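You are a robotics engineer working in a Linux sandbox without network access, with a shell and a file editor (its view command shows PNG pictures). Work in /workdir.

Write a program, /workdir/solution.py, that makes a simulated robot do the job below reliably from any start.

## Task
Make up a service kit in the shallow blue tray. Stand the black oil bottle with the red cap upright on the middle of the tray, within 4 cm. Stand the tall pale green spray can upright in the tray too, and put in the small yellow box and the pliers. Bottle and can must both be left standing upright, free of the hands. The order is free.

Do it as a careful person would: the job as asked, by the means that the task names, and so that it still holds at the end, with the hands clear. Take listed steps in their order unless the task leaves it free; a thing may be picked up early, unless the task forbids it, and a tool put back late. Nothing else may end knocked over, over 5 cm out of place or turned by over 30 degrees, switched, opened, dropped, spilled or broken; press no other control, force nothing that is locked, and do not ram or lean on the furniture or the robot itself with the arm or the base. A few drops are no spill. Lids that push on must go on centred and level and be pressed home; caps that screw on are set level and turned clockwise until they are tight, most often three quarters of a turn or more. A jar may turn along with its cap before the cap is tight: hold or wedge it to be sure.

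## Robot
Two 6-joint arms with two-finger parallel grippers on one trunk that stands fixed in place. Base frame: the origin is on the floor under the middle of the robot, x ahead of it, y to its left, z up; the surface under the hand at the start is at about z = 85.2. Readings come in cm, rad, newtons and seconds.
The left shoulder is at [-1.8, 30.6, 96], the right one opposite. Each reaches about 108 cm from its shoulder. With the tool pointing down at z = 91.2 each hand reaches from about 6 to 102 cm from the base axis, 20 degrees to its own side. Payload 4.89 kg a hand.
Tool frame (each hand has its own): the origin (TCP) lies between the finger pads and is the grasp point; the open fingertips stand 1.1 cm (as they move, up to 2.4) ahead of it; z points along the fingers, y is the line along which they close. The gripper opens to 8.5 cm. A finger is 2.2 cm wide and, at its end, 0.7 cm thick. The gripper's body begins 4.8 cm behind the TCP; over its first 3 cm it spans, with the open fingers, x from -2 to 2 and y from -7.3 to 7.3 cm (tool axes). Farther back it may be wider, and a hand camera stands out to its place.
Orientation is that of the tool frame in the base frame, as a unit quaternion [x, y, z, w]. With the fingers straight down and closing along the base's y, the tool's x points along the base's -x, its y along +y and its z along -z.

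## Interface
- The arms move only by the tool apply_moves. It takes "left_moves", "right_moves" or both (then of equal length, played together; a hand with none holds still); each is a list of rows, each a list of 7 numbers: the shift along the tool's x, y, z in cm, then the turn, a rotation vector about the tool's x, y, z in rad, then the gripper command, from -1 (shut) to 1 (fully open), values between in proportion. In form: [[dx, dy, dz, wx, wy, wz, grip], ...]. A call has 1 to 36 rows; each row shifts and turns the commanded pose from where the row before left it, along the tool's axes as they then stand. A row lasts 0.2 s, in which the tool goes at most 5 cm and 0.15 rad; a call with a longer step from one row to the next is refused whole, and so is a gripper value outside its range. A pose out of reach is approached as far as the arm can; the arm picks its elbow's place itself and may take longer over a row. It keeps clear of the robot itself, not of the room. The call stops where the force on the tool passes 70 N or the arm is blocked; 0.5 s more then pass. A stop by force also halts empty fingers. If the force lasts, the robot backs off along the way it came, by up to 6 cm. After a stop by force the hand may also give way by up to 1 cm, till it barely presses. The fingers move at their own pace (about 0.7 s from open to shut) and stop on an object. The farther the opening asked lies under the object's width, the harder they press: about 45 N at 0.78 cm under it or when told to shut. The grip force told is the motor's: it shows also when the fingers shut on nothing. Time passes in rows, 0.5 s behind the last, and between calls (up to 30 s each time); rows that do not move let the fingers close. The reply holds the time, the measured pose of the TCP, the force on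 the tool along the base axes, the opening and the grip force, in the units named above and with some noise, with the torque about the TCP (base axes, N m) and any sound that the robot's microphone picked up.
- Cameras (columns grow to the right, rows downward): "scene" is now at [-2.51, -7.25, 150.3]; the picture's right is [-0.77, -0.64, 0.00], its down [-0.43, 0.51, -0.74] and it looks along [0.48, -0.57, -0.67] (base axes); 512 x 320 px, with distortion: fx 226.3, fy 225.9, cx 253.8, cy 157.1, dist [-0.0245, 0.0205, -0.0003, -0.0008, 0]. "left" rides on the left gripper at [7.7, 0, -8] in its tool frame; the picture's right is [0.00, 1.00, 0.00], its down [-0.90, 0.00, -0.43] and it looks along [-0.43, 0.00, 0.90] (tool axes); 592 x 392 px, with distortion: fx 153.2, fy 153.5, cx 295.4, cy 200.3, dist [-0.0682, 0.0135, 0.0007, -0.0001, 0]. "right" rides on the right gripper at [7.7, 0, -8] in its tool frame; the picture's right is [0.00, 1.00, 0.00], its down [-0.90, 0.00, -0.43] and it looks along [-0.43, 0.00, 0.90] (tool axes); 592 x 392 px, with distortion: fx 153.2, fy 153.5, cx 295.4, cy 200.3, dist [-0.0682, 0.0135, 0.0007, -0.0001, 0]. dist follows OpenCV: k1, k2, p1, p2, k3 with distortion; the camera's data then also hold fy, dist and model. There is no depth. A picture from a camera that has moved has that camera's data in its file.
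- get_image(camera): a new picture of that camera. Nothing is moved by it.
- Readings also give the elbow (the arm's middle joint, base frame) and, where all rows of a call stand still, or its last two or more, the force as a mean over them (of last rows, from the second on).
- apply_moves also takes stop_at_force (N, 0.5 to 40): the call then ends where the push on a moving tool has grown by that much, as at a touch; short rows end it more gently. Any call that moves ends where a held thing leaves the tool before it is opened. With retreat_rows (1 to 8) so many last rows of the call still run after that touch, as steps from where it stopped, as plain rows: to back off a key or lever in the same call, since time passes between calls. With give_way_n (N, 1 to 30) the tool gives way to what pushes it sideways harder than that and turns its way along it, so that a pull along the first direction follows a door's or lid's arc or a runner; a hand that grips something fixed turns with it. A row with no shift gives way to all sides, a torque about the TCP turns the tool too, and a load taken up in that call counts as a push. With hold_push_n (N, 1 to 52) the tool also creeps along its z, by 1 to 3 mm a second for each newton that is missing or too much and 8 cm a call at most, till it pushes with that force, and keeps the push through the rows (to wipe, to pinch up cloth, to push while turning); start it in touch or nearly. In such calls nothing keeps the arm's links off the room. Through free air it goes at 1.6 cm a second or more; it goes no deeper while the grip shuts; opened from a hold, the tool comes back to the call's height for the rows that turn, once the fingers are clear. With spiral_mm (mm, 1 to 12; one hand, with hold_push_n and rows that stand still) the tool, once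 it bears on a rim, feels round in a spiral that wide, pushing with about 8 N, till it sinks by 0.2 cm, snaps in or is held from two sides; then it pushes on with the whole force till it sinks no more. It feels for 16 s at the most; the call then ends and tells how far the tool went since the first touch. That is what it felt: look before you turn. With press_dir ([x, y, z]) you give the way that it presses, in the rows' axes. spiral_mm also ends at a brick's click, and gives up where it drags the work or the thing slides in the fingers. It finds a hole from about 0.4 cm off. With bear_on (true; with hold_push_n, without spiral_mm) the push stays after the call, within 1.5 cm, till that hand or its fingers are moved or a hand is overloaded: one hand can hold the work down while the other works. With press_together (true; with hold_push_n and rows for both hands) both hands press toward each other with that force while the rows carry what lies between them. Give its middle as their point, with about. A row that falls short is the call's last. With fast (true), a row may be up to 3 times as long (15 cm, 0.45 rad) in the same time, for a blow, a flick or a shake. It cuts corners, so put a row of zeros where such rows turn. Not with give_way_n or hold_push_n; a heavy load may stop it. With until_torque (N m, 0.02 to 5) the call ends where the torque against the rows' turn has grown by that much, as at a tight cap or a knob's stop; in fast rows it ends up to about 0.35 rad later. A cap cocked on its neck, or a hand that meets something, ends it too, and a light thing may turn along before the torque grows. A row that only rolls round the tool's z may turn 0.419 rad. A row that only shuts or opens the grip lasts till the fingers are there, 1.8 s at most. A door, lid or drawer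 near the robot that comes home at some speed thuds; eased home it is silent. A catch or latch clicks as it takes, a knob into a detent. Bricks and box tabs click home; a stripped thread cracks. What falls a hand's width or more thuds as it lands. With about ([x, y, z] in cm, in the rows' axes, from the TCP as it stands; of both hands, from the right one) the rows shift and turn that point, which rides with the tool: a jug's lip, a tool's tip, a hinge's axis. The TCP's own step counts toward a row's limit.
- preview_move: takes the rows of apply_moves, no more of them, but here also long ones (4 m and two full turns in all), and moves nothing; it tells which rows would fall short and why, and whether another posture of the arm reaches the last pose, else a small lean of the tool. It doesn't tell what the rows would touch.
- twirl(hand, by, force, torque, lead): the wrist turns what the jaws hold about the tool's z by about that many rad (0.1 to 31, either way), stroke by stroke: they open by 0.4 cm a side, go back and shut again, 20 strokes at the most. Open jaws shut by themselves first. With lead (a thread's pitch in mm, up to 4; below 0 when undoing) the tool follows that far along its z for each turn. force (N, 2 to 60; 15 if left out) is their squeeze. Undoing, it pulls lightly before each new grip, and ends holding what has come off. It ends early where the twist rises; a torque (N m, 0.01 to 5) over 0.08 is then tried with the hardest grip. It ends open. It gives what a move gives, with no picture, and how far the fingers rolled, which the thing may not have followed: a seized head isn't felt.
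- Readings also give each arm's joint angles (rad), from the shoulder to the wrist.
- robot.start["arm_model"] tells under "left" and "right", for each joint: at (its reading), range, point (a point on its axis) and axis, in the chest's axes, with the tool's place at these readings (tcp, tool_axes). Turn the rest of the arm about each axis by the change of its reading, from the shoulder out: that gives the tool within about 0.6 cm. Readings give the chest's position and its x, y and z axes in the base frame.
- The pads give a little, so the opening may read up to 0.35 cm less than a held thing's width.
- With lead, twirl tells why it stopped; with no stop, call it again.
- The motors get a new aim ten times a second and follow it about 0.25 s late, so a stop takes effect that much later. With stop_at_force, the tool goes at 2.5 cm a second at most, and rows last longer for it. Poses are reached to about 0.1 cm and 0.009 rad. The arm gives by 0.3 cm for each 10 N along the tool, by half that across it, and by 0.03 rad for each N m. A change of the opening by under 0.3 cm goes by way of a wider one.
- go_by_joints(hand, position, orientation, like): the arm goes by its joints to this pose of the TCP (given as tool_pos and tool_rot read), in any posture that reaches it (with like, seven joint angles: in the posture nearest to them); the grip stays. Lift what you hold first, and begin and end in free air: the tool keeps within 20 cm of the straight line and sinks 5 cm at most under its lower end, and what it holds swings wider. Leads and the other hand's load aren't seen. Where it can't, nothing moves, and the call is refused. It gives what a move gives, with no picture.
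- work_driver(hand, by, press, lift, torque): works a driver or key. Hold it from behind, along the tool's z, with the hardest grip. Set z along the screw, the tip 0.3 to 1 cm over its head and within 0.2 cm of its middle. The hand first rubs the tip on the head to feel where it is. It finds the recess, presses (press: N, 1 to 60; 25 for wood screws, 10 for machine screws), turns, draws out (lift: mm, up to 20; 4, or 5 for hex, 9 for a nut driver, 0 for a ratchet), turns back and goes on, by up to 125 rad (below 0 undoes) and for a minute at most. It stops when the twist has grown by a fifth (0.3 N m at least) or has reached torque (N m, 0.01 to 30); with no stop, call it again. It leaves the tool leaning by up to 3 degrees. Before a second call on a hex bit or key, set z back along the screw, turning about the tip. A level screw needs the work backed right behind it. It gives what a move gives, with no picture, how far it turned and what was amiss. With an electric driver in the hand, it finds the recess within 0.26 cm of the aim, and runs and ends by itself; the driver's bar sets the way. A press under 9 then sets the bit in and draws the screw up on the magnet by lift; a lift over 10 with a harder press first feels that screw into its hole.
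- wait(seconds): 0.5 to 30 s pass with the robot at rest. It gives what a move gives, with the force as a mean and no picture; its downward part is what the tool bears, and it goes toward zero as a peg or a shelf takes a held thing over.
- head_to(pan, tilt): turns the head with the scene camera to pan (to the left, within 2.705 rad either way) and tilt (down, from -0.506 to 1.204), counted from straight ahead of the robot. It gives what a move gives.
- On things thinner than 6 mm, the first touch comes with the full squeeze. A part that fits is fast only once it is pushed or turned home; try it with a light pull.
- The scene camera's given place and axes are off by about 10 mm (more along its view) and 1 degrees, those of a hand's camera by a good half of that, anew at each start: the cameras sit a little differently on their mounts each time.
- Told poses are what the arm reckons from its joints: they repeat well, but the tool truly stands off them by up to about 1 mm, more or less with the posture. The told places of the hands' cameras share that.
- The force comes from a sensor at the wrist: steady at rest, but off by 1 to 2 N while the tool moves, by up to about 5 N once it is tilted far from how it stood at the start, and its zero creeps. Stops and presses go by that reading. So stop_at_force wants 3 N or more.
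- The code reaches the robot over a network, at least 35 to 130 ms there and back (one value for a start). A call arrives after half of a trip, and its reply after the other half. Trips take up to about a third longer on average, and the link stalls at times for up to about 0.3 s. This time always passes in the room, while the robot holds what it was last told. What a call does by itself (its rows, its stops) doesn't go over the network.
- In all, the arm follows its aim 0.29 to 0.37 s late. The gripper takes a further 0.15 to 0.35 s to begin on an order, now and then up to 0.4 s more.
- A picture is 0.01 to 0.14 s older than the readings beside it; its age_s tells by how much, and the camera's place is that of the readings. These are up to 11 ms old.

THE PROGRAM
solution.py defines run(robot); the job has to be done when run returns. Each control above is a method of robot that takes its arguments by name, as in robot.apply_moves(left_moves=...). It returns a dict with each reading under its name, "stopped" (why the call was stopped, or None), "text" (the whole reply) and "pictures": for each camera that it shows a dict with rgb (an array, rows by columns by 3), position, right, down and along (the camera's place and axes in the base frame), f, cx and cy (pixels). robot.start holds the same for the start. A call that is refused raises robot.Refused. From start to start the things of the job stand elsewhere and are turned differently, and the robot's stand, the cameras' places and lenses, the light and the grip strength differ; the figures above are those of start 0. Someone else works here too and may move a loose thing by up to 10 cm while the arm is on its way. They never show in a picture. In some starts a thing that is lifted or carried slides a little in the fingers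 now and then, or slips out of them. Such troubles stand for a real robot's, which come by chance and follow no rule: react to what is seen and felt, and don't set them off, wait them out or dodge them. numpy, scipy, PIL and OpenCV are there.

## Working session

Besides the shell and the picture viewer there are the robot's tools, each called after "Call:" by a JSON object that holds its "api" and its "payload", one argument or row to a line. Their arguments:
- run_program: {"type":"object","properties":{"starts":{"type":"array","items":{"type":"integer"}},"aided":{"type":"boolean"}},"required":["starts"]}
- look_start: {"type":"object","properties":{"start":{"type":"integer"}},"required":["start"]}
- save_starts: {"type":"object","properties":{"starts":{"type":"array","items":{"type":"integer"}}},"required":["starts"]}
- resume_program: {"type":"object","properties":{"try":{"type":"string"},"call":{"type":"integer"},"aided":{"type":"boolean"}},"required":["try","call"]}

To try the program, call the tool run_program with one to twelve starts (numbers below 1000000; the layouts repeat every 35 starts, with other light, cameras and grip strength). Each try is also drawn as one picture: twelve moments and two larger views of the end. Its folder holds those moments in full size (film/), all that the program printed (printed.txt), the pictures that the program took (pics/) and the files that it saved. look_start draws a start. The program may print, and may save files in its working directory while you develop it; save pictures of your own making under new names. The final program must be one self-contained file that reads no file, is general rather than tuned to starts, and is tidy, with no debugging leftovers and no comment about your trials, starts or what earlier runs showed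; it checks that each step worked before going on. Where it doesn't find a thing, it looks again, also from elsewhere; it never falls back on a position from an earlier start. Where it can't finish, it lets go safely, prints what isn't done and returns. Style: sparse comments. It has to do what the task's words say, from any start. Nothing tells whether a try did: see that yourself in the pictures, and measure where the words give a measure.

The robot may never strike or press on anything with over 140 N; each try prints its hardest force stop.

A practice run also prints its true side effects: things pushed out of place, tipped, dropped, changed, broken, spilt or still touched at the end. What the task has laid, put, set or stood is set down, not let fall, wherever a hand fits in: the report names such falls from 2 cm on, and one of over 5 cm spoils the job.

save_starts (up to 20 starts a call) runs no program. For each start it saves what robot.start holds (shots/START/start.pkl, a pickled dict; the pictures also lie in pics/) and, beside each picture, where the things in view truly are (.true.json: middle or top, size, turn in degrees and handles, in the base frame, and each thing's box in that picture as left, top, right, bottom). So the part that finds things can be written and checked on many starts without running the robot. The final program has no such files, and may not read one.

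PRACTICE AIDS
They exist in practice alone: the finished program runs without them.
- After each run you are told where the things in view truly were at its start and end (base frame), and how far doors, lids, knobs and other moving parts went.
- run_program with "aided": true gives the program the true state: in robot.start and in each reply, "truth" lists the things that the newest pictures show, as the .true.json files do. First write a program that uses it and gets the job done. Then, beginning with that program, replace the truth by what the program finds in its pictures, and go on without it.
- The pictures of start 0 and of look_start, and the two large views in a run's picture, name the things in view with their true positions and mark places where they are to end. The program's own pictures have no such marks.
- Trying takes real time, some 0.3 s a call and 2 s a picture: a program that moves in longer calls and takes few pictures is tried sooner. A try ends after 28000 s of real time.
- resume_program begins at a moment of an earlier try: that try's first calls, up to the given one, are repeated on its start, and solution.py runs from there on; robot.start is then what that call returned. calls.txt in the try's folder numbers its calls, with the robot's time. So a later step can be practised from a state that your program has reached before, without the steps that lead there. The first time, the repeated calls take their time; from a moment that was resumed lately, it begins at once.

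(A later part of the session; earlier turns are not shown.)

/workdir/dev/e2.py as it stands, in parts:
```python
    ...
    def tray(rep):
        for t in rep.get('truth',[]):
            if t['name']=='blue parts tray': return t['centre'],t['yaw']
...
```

View /workdir/v/a.png

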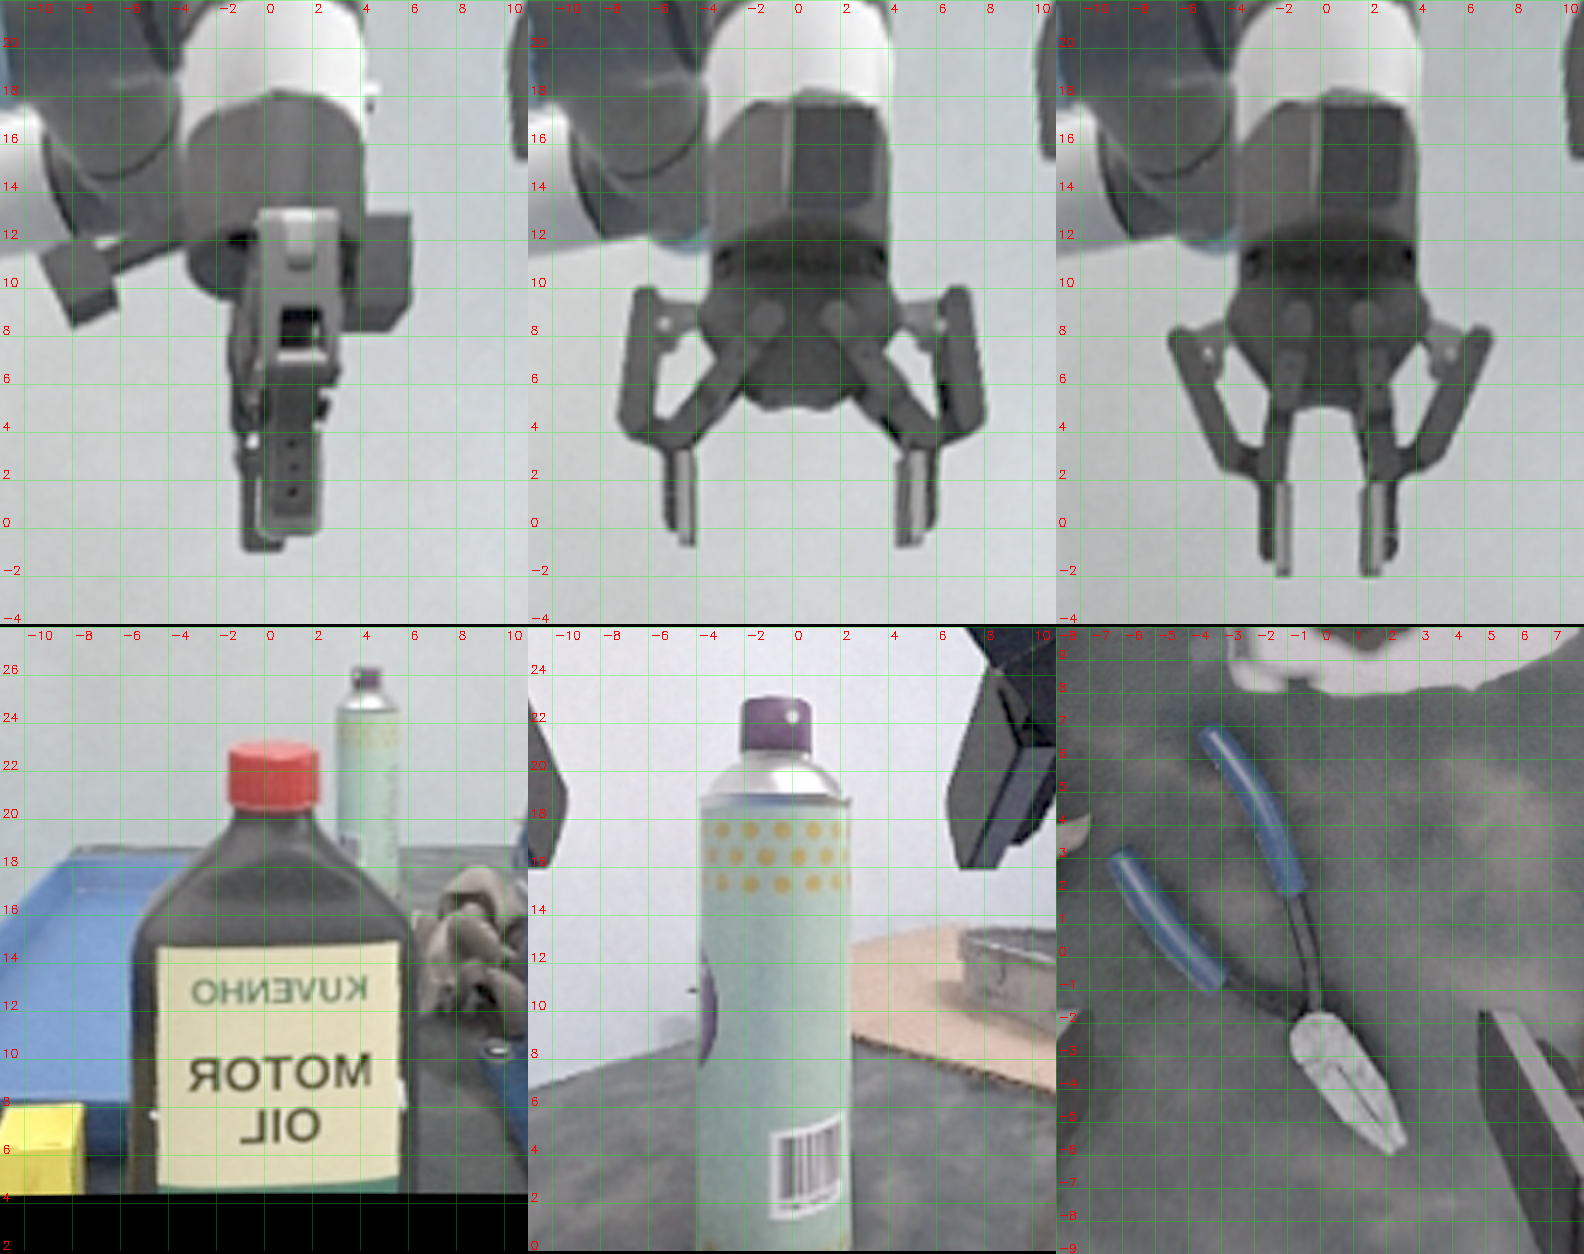

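```bash
mkdir -p /workdir/src && cd /workdir && cat > src/a_head.py <<'E'
"""Make up a service kit: oil bottle, spray can, yellow box and pliers go into the blue tray.

Lengths are in cm, angles in rad, in the robot's base frame. A thing's own frame has its origin
in the middle of its foot and z up.
"""
import itertools
from collections import namedtuple

import cv2
import numpy as np
from scipy import ndimage, optimize
from scipy.spatial import ConvexHull
from scipy.spatial.transform import Rotation

BENCH = 85.2
TRAY_FLOOR = BENCH + 0.4
FULL_OPEN = 8.5
UP = np.array([0.0, 0.0, 1.0])
HANDS = ("left", "right")

Pose = namedtuple("Pose", "p R")


def unit(v):
    v = np.asarray(v, float)
    return v / (np.linalg.norm(v, axis=-1, keepdims=True) + 1e-12)


def turn(vector):
    vector = np.asarray(vector, float)
    return Rotation.from_rotvec(vector.reshape(-1, 3)).as_matrix().reshape(vector.shape[:-1] + (3, 3))


def turn_z(angle):
    return turn(np.multiply.outer(angle, UP))


def turn_between(R0, R1):
    return Rotation.from_matrix(R1 @ R0.T).as_rotvec()


def heading(R):
    return np.arctan2(R[1, 0] - R[0, 1], R[0, 0] + R[1, 1])


def wrap(angle, period=2 * np.pi):
    return (angle + period / 2) % period - period / 2


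def apply(pose, points):
    return pose.p[..., None, :] + points @ np.swapaxes(pose.R, -1, -2)


def compose(a, b):
    return Pose(a.p + (a.R @ b.p[..., None])[..., 0], a.R @ b.R)


def invert(pose):
    R = np.swapaxes(pose.R, -1, -2)
    return Pose(-(R @ pose.p[..., None])[..., 0], R)


def shifted(pose, by):
    return Pose(pose.p + by, pose.R)


def nth(poses, index):
    return Pose(poses.p[index], poses.R[index])


def stack(poses):
    return Pose(np.array([q.p for q in poses]), np.array([q.R for q in poses]))


def join(paths):
    return Pose(np.concatenate([q.p for q in paths]), np.concatenate([q.R for q in paths]))


def standing(x, y, yaw=0.0, z=BENCH):
    return Pose(np.array([x, y, z], float), turn_z(yaw))


def tool_axes(yaw, lean=0.0):
    """Fingers down with the camera toward yaw, then leaning about the line along which they close."""
    return turn_z(yaw) @ np.diag([1.0, -1.0, -1.0]) @ turn([0.0, lean, 0.0])


def lean_of(R):
    return np.arccos(np.clip(R[..., 2, 2], -1, 1))

E
cat > src/b_arm.py <<'E'

# ---------------------------------------------------------------- the robot's shape

class Arm:
    """Closed-form kinematics in the elbow-up posture, and the links as balls."""

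    UPPER, FORE, SIDE, LINK, TOOL = 42.5, 39.2, 13.4, 10.0, 24.2
    LOW = np.array([-2.85, -1.55, 0.22, -1.05, 0.45, -2.93])
    HIGH = np.array([2.85, 1.85, 2.80, 4.65, 2.70, 2.93])
    RADII = np.repeat([9.3, 8.0, 6.4, 5.6, 5.2], [5, 2, 8, 3, 3])

    def __init__(self, hand, start):
        model = start["arm_model"][hand]
        self.base = np.add(model["point"][0], start["chest position"])
        self.mirror = np.array([1.0, -1.0 if hand == "left" else 1.0, 1.0])

    def solve(self, tool):
        """Joint angles, whether they are within reach, and the middles of the links' balls."""
        x, z = tool.R[..., 0] * self.mirror, tool.R[..., 2] * self.mirror
        wrist = (tool.p - self.base) * self.mirror - self.TOOL * z
        radius = np.hypot(wrist[..., 0], wrist[..., 1])
        q1 = np.arctan2(wrist[..., 1], wrist[..., 0]) - np.arcsin(self.SIDE / np.maximum(radius, self.SIDE))
        out = np.stack([np.cos(q1), np.sin(q1), 0 * q1], -1)
        side = np.cross(UP, out)

        def along(angle):
            return np.sin(angle)[..., None] * out + np.cos(angle)[..., None] * UP

        q5 = np.arccos(np.clip((z * side).sum(-1), -1, 1))
        pitch = np.arctan2((z * out).sum(-1), z[..., 2]) % (2 * np.pi) - np.pi / 2
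        link = along(pitch)
        far, high = ((wrist - self.LINK * link) * out).sum(-1), (wrist - self.LINK * link)[..., 2]
        bend = (far ** 2 + high ** 2 - self.UPPER ** 2 - self.FORE ** 2) / (2 * self.UPPER * self.FORE)
        q3 = np.arccos(np.clip(bend, -1, 1))
        q2 = np.arctan2(far, high) - np.arctan2(self.FORE * np.sin(q3), self.UPPER + self.FORE * np.cos(q3))
        q6 = np.arctan2((np.cross(-link, x) * z).sum(-1), (-link * x).sum(-1))
        q = np.stack([q1, q2, q3, q2 + q3 + np.pi / 2 - pitch, q5, q6], -1)
        ok = (radius > self.SIDE + 3) & np.all((q > self.LOW) & (q < self.HIGH), -1)

        upper, fore = self.UPPER * along(q2), self.FORE * along(q2 + q3)
        balls = [13.8 * side + t * upper for t in np.linspace(0, 1, 5)]
        balls += [upper + 0.7 * side, upper + 0.7 * side + 0.12 * fore]
        balls += [upper + 0.7 * side + t * fore for t in np.linspace(0.25, 1, 8)]
        balls += [upper + fore + s * side for s in (5.0, 9.5, 13.4)]
        balls += [wrist - 5 * link, wrist, wrist - 2 * z]
        return q, ok, self.base + np.stack(balls, -2) * self.mirror


def finger_reach(opening):
    return np.sqrt(5.7 ** 2 - (opening / 2 - 0.6) ** 2) - 3.3


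FINGER_BALLS = 12


def hand_balls(opening, camera):
    """Rows of x, y, z, radius in the tool frame; the pads come first."""
    half, tip = opening / 2, finger_reach(opening)
    balls = [(x, s * (half + 0.5), tip - back, 0.62) for back in (0.62, 1.7, 2.8) for s in (-1, 1) for x in (-0.5, 0.5)]
    for s in (-1, 1):
        knuckle, top = np.array([s * (half + 2.1), tip - 5.3]), np.array([s * 6.1, -6.2 - 0.27 * opening])
        balls += [(0, s * (half + 0.9), tip - 4.3, 1.3), (0, *knuckle, 1.4), (0, *(knuckle + top) / 2, 1.4), (0, *top, 1.5)]
        balls += [(x, s * y, z, r) for x in (-0.8, 0.8) for y, z, r in ((1.1, -6.05, 1.25), (0.6 * half + 0.9, tip - 6.4, 1.2))]
    balls += [(0, 0, -11.6, 4.4), (0, 0, -15.5, 4.5), (0, 0, -19.5, 4.5), (0, 2, -9, 2.4), (0, -2, -9, 2.4), (-4, 0, -10.3, 2.4)]
    balls += [(*(camera + [0.5, 0, -1.1]), 2.1), (*(camera * [0.6, 0.6, 1] + [0, 0, -2.6]), 1.4)]
    return np.array(balls, float)


# ---------------------------------------------------------------- the things' shapes

def ring(half_x, half_y, corner, z, n=24):
    a = (np.arange(n) + 0.5) * 2 * np.pi / n
    return np.c_[np.sign(np.cos(a)) * (half_x - corner) + corner * np.cos(a),
                 np.sign(np.sin(a)) * (half_y - corner) + corner * np.sin(a), np.full(n, z)]


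def drum(radius, low, high):
    return np.concatenate([ring(radius, radius, radius, z) for z in (low, high)])


# blocks: middle x, half length, half width, corner radius, bottom, top
BLOCKS = {
    "bottle": [(0, 5.9, 2.95, 1.2, 0, 16.2), (0, 4.6, 2.6, 1.5, 16, 17.9), (0, 3.0, 2.0, 1.5, 17.5, 19.4), (0, 2, 2, 2, 19, 22.6)],
    "can": [(0, 3.3, 3.3, 3.3, 0, 19.2), (0, 2.5, 2.5, 2.5, 19, 20.6), (0, 1.5, 1.5, 1.5, 20, 23.7)],
    "box": [(0, 1.3, 1.5, 0, 0, 8.5)],
    "pliers": [(-5.6, 4.6, 2.7, 1.0, 0, 1.2), (1.0, 2.9, 1.1, 1.0, 0, 1.2)],
}
BALLS = {
    "bottle": [(x, 0, z, 3.0) for x in (-3, 0, 3) for z in (3, 6.5, 10, 13.5)] + [(0, 0, 17, 2.8), (0, 0, 21, 2)]
    + [(x, y, 0.8, 0.8) for x in (-5, 0, 5) for y in (-2.1, 2.1)],
    "can": [(0, 0, z, 3.3) for z in (3.3, 6.5, 9.7, 12.9, 16.1)] + [(0, 0, 21.7, 2)]
    + [(*p, 0.8) for p in ring(2.5, 2.5, 2.5, 0.8, 8)],
    "box": [(0, 0, z, 1.8) for z in (1.8, 4.2, 6.8)] + [(x, y, 0.5, 0.5) for x in (-0.9, 0.9) for y in (-1.1, 1.1)],
    "pliers": [(x, s * y, 0.7, 0.7) for x, y in ((-9.6, 2.1), (-7, 2), (-4.5, 1.6), (-2, 0.7), (0.5, 0.4), (3.2, 0)) for s in (-1, 1)],
}
BALLS = {name: np.array(rows, float) for name, rows in BALLS.items()}
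TRAY_HALF, TRAY_HEIGHT, TRAY_CORNER = (20.0, 12.5), 3.8, 2.8


def outline_distance(x, y, half_x, half_y, corner):
    dx, dy = np.abs(x) - half_x + corner, np.abs(y) - half_y + corner
    return np.hypot(np.maximum(dx, 0), np.maximum(dy, 0)) + np.minimum(np.maximum(dx, dy), 0) - corner


def prism_distance(across, upward):
    return np.hypot(np.maximum(across, 0), np.maximum(upward, 0)) + np.minimum(np.maximum(across, upward), 0)


def distance_to(name, pose, points):
    x, y, z = np.moveaxis((points - pose.p) @ pose.R, -1, 0)
    if name == "tray":
        return prism_distance(np.abs(outline_distance(x, y, *TRAY_HALF, TRAY_CORNER) + 0.9) - 0.9, z - TRAY_HEIGHT)
    return np.min([prism_distance(outline_distance(x - mid, y, hx, hy, corner), np.maximum(low - z, z - high))
                   for mid, hx, hy, corner, low, high in BLOCKS[name]], 0)

E
cat > src/e_room.py <<'E'

# ---------------------------------------------------------------- clearance and paths

Grip = namedtuple("Grip", "hand opening held", defaults=(None,))  # held: (name, its pose in the tool frame)


class Room:
    """What is where, and how much room a hand's pose leaves."""

    def __init__(self, arms, cameras):
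        self.arms, self.cameras = arms, cameras
        self.things = {}
        self.clutter = None
        self.resting = {}

    def copy(self, **moved):
        room = Room(self.arms, self.cameras)
        room.clutter, room.resting = self.clutter, self.resting
        room.things = {name: pose for name, pose in {**self.things, **moved}.items() if pose is not None}
        return room

    def body(self, grip, tool):
        arm = self.arms[grip.hand]
        q, ok, links = arm.solve(tool)
        hand = hand_balls(grip.opening, self.cameras[grip.hand])
        return q, ok, np.concatenate([links, apply(tool, hand[:, :3])], -2), np.r_[arm.RADII, hand[:, 3]]

    def clearance(self, grip, tools, target=None):
        """Least gap for each tool pose, less a margin for what isn't known exactly; and the joint angles."""
        q, ok, points, radii = self.body(grip, tools)
        gaps = np.full(ok.shape, -20.0)
        if ok.any():
            gaps[ok] = self._gaps(grip, nth(tools, ok), points[ok], radii, target)
        return gaps, q

    def _gaps(self, grip, tools, points, radii, target):
        links = len(Arm.RADII)
        pads = slice(links, links + FINGER_BALLS)
        own = len(radii)
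        margin = np.r_[np.full(links, 0.8), np.full(own - links, 0.4)]
        if grip.held:
            balls = BALLS[grip.held[0]]
            points = np.concatenate([points, apply(compose(tools, grip.held[1]), balls[:, :3])], 1)
            radii, margin = np.r_[radii, balls[:, 3]], np.r_[margin, np.full(len(balls), 0.3)]
        gap = np.full(points.shape[:2], 20.0)
        for name, pose in self.things.items():
            if name != target and not (grip.held and name == grip.held[0]):
                gap = np.minimum(gap, distance_to(name, pose, points))
        if self.clutter is not None:
            gap = np.minimum(gap, self.clutter.distance(points))
        above = points[..., 2] - BENCH
        above[:, :2] += 5
        above[:, pads] += 5
        above[:, links + FINGER_BALLS:own] += 1
        gap[:, :own] = np.minimum(gap, above)[:, :own]
        gap[:, :links] = np.minimum(gap[:, :links], self._to_trunk(points[:, :links]))
        least = (gap - radii - margin).min(1)

        outer = np.r_[links - 3:links, links + 8:len(radii)]
        own_arm = np.linalg.norm(points[:, outer, None] - points[:, None, :11], axis=-1) - radii[outer, None] - radii[:11]
        least = np.minimum(least, own_arm.min((1, 2)) + 0.5)
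        for hand, (other, other_radii) in self.resting.items():
            if hand != grip.hand:
                apart = np.linalg.norm(points[:, :, None] - other, axis=-1) - radii[:, None] - other_radii
                least = np.minimum(least, apart.min((1, 2)) - 2.5)
        if target in self.things:
            rest = np.r_[:links, links + FINGER_BALLS:own]
            touch = (distance_to(target, self.things[target], points[:, rest]) - radii[rest]).min(1)
            least = np.minimum(least, 4 * (touch - 0.15))
        return least

    @staticmethod
    def _to_trunk(points):
        return np.minimum(np.hypot(points[..., 0] + 3, points[..., 1]) - 6, points[..., 0] + 24)

    def path_clearance(self, grip, path, target=None):
        gaps, q = self.clearance(grip, path, target)
        if len(gaps) > 1 and np.abs(np.diff(q, axis=0)).max() > 0.6:
            return np.full(len(gaps), -20.0)
        return gaps

    def route(self, grip, start, goal, lowest=BENCH, enough=2.5):
        """Up, across and down, no higher than needed. Returns the legs and their clearance."""
        ends = self.clearance(grip, stack([start, goal]))[0]
        enough = min(enough, ends[1] - 0.2)
        across = np.cross(UP, unit((goal.p - start.p) * [1, 1, 0]))
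        base = max(lowest, min(start.p[2], goal.p[2]))
        heights = sorted({max(base + rise, lowest) for rise in (0, 2, 4, 7, 10, 14, 19, 25, 32, 40)})
        options = sorted(itertools.product(heights, (0, 7, -7, 15, -15), (0, 1)),
                         key=lambda o: o[0] + 0.45 * abs(o[1]) + 6 * o[2])
        best, wanted = (None, -np.inf), None
        for height, bow, long_way in options:
            a, b = (shifted(q, max(height - q.p[2], 0) * UP) for q in (start, goal))
            legs = [line(start, a), line(a, b, bow * across, long_way), line(b, goal)]
            path = join(legs)
            gaps = self.path_clearance(grip, path)
            if ends[0] < enough and gaps.min() > -19:
                # leaving a tight spot counts as clear as long as the gap doesn't shrink
                gone = np.linalg.norm(path.p - start.p, axis=1)
                gaps = np.where(gaps > ends[0] - 0.25, gaps + (enough - ends[0] + 0.25) * np.clip(2 - gone / 12, 0, 1), gaps)
            if gaps.min() > best[1] + 0.15:
                best = (legs, gaps.min())
            if gaps.min() >= enough:
                return legs, gaps.min()
        return best


def line(start, goal, bow=0.0, long_way=False):
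    """Poses from start to goal; the turn about the vertical is kept apart, so that upright stays upright."""
    spin = heading(goal.R @ start.R.T)
    if long_way:
        spin -= np.copysign(2 * np.pi, spin)
    rest = turn_between(start.R, turn_z(-spin) @ goal.R)
    steps = max((np.linalg.norm(goal.p - start.p) + np.linalg.norm(bow)) / 2.0, (abs(spin) + np.linalg.norm(rest)) / 0.12)
    t = np.linspace(0, 1, int(np.ceil(steps)) + 1 + (steps == 0))[:, None]
    return Pose(start.p + t * (goal.p - start.p) + np.sin(np.pi * t) * bow, turn_z(spin * t[:, 0]) @ turn(t * rest) @ start.R)


def timed(path, speed, spin):
    """The path resampled to one pose a row, with a gentle start and end."""
    angles = Rotation.from_matrix(np.swapaxes(path.R[:-1], 1, 2) @ path.R[1:]).as_rotvec()
    cost = np.maximum(np.linalg.norm(np.diff(path.p, axis=0), axis=1) / speed, np.linalg.norm(angles, axis=1) / spin)
    clock = np.r_[0, np.cumsum(cost + 1e-9)]
    rows = int(np.ceil(clock[-1])) + (2 if clock[-1] > 1 else 0)
    pace = np.minimum(1, np.minimum(np.arange(rows), np.arange(rows)[::-1]) / 3 + 1 / 3)
    at = np.interp(np.cumsum(pace) / pace.sum() * clock[-1], clock, np.arange(len(clock)))
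    i = np.minimum(at.astype(int), len(cost) - 1)
    t = (at - i)[:, None]
    return Pose(path.p[i] + t * (path.p[i + 1] - path.p[i]), path.R[i] @ turn(t * angles[i]))


def viewpoints(room, grip, start, target, offset, height, yaw=None):
    """Tool poses that show target in the free part of the picture from about target + offset, best first."""
    steps = np.arange(-36, 37, 6.0)
    dx, dy, dz, spin = (g.ravel() for g in np.meshgrid(steps, steps, (0.0, 5.0, 10.0), np.arange(12) * np.pi / 6))
    eye = np.c_[target[0] + offset[0] + dx, target[1] + offset[1] + dy, height + dz]
    z = unit(target - eye)
    x = unit(np.cross(np.c_[np.sin(spin), -np.cos(spin), 0 * spin], z))
    R = np.stack([x, np.cross(z, x), z], -1)
    tools = Pose(eye - R @ room.cameras[grip.hand], R)
    arm = room.arms[grip.hand]
    q, ok, _ = arm.solve(tools)
    travel = np.abs(q - arm.solve(start)[0]) @ [2, 1, 1, 1, 1, 1.5]
    cost = np.hypot(dx, dy) + 0.8 * dz + travel + 3 * np.maximum(np.abs(q[:, 5]) - 2.2, 0)
    if yaw is not None:
        cost += 8 * np.abs(wrap(q[:, 5] - yaw))
    order = np.flatnonzero(ok & (z[:, 2] < -0.6))
    order = order[np.argsort(cost[order])]
    for batch in np.array_split(order, max(1, len(order) // 200)):
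        gaps = room.clearance(grip, nth(tools, batch))[0]
        for i in batch[gaps > 1.0]:
            yield nth(tools, i)

E
cat > dev/e4.py <<'E'
import pickle, time
LOG=open('log.txt','w')
def log(*a):
    LOG.write(' '.join(map(str,a))+'\n'); LOG.flush()
class Drv:
    def __init__(s,robot):
        s.robot=robot; s.state=dict(robot.start); s.shots=[]
    def tool(s,h): return Pose(np.array(s.state[h+'_tool_pos'],float),Rotation.from_quat(s.state[h+'_tool_rot']).as_matrix())
    def follow(s,h,path):
        T=timed(path,4.2,0.13); cur=s.tool(h); rows=[]
        for p,R in zip(*T):
            rows.append([*map(float,cur.R.T@(p-cur.p)),*map(float,Rotation.from_matrix(cur.R.T@R).as_rotvec()),1.0]); cur=Pose(p,R)
        for i in range(0,len(rows),36):
            r=s.robot.apply_moves(**{h+'_moves':rows[i:i+36]}); s.state.update(r)
            if r['stopped']: break
        log('go',h,np.round(path.p[-1],1),np.round(s.tool(h).p-path.p[-1],2),r['stopped'],r[h+'_joint angles'],r['time_s'])
    def shot(s,c):
        r=s.robot.get_image(camera=c); d=dict(r['pictures'][c]); d['cam']=c; d['truth']=r.get('truth'); d['tool']=tuple(s.tool(c)); d['opening']=s.state[c+'_opening']; s.shots.append(d)
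NAMES={'motor oil bottle':'bottle','parts cleaner can':'can','yellow spark plug box':'box','blue parts tray':'tray'}
def run(robot):
    d=Drv(robot)
    arms={h:Arm(h,robot.start) for h in HANDS}
    cams={h:d.tool(h).R.T@(robot.start['pictures'][h]['position']-d.tool(h).p) for h in HANDS}
    room=Room(arms,cams)
    for t in robot.start['truth']:
        if t['name'] in NAMES: room.things[NAMES[t['name']]]=standing(*t['centre'][:2],np.radians(t['yaw']))
    C=np.mean([room.things[n].p for n in room.things if n!='box']+[room.things['can'].p],0)
    h=min(HANDS,key=lambda k:np.linalg.norm(arms[k].base-C)); o='left' if h=='right' else 'right'
    for k in HANDS:
        t=d.tool(k)
        d.follow(k,line(t,shifted(t,UP*max(124-t.p[2],.1))))
    t=d.tool(o); d.follow(o,line(t,Pose(arms[o].base+[36,-12*np.sign(arms[o].base[1]),28],t.R)))
    b=room.body(Grip(o,8.5),d.tool(o)); room.resting={o:(b[2],b[3])}
    g=Grip(h,8.5)
    out=unit((C-arms[h].base)*[1,1,0]); side=np.cross(UP,out)*arms[h].mirror[1]
    for (a,b,yaw,hz) in [(-12,8,0,48),(0,18,-1.4,46),(15,20,-1.4,44),(20,5,0,44),(16,-10,1.4,44),(0,-12,1.4,46),(3,3,0,46)]:
        off=a*out+b*side
        for n,v in enumerate(viewpoints(room,g,d.tool(h),C+0.45*off,0.55*off,BENCH+hz,yaw)):
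            legs,gap=room.route(g,d.tool(h),v,lowest=BENCH+34,enough=1.0)
            if gap>0.3 or n>10: break
        log('view',n,gap)
        if gap>0.3: d.follow(h,join(legs)); d.shot(h)
    pickle.dump(dict(shots=d.shots,start={k:v for k,v in robot.start.items()}),open('shots.pkl','wb'))
E
cat src/a_head.py src/b_arm.py src/e_room.py dev/e4.py > solution.py
cat > dev/fake.py <<'E'
import pickle,json,numpy as np
from scipy.spatial.transform import Rotation
def truth(s):
    th={}
    for c in ['scene','left','right']:
        for t in json.load(open(f'/workdir/shots/{s}/pics/000_{c}.true.json'))['things']: th[t['name']]=t
    return th
class Fake:
    def __init__(s,n):
        s.start=pickle.load(open(f'/workdir/shots/{n}/start.pkl','rb')); s.start['truth']=list(truth(n).values()); s.st=dict(s.start)
    def apply_moves(s,**k):
        for h in('left','right'):
            for r in k.get(h+'_moves',[]):
                assert np.linalg.norm(r[:3])<=5 and np.linalg.norm(r[3:6])<=.15,r
                R=Rotation.from_quat(s.st[h+'_tool_rot']); s.st[h+'_tool_pos']=list(s.st[h+'_tool_pos']+R.apply(r[:3])); s.st[h+'_tool_rot']=list((R*Rotation.from_rotvec(r[3:6])).as_quat()); s.st['time_s']+=.2
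        return dict(s.st)
    def get_image(s,camera): return s.start
E
cd /workdir; mkdir -p tmp; cd tmp; time python3 - <<'E'
import sys; sys.path[:0]=['/workdir','/workdir/dev']
import solution as S, fake
for n in (0,21,28,15):
    S.log('==',n); S.run(fake.Fake(n))
E
cut -c1-60,130-200 log.txt | grep -v "^view 0"
```

```text
== 0
go left [ 47.3  -2.8 124. ] [0. 0. 0.] None [0.604, 0.251, 0
go right [ 51.5 -54.6 124. ] [0. 0. 0.] None [-0.559, -0.094
go left [ 42.  30. 124.] [0. 0. 0.] None [0.604, 0.251, 0.0,
go right [ 48.5 -49.1 126.5] [0. 0. 0.] None [-0.559, -0.094
go right [ 55.  -32.1 121.8] [0. 0. 0.] None [-0.559, -0.094
go right [ 68.5 -34.3 120.1] [0. 0. 0.] None [-0.559, -0.094
go right [ 70.6 -60.1 120.4] [0. 0. 0.] None [-0.559, -0.094
go right [ 66.4 -71.  121.2] [0. 0. 0.] None [-0.559, -0.094
go right [ 53.2 -62.3 125.1] [0. 0. 0.] None [-0.559, -0.094
go right [ 60.3 -57.4 123. ] [0. 0. 0.] None [-0.559, -0.094
== 21
go left [ 47.2  -5.3 124. ] [0. 0. 0.] None [0.639, 0.286, 0
go right [ 38.9 -40.4 124. ] [0. 0. 0.] None [-0.37, -0.464,
go left [ 42.  30. 124.] [0. 0. 0.] None [0.639, 0.286, 0.0,
go right [ 55.  -38.1 126.3] [0. 0. 0.] None [-0.37, -0.464,
go right [ 59.  -22.3 121.7] [0. 0. 0.] None [-0.37, -0.464,
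go right [ 68.8 -22.5 120.7] [0. 0. 0.] None [-0.37, -0.464,
go right [ 77.7 -39.3 120.3] [0. 0. 0.] None [-0.37, -0.464,
go right [ 71.3 -48.9 123.6] [0. 0. 0.] None [-0.37, -0.464,
go right [ 61.7 -49.6 125.3] [0. 0. 0.] None [-0.37, -0.464,
go right [ 68.3 -43.7 122.9] [0. 0. 0.] None [-0.37, -0.464,
== 28
go left [ 4.74e+01 -1.00e-01  1.24e+02] [0. 0. 0.] None [0.5
go right [ 38.2 -41.  124. ] [0. 0. 0.] None [-0.401, -0.483
go left [ 42.  30. 124.] [0. 0. 0.] None [0.565, 0.199, 0.0,
go right [ 60.9 -51.5 125.1] [0. 0. 0.] None [-0.401, -0.483
go right [ 65.8 -47.2 121.7] [0. 0. 0.] None [-0.401, -0.483
go right [ 73.6 -52.1 119.9] [0. 0. 0.] None [-0.401, -0.483
go right [ 75.1 -57.9 120.8] [0. 0. 0.] None [-0.401, -0.483
go right [ 67.9 -59.3 126.6] [0. 0. 0.] None [-0.401, -0.483
go right [ 64.3 -59.2 128. ] [0. 0. 0.] None [-0.401, -0.483
go right [ 64.6 -55.8 125. ] [0. 0. 0.] None [-0.401, -0.483
== 15
go left [ 49.8  25.5 124. ] [0. 0. 0.] None [0.07, -0.101, 0
go right [ 54.8 -11.7 124. ] [0. 0. 0.] None [0.321, 0.159, 
go right [ 42. -30. 124.] [0. 0. 0.] None [0.321, 0.159, 0.0
go left [ 81.7  22.4 127.6] [0. 0. 0.] None [0.07, -0.101, 0
go left [ 78.    3.4 123. ] [ 0. -0.  0.] None [0.07, -0.101
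go left [ 80.9   3.6 121.8] [0. 0. 0.] None [0.07, -0.101, 0
go left [ 90.2  23.4 125.2] [0. 0. 0.] None [0.07, -0.101, 0
go left [ 88.   35.  121.1] [0. 0. 0.] None [0.07, -0.101, 0
go left [ 84.2  40.  122.5] [0. 0. 0.] None [0.07, -0.101, 0
go left [ 85.8  23.7 126.4] [0. 0. 0.] None [0.07, -0.101, 0
real	0m4.115s
user	0m2.784s
sys	0m0.487s
```

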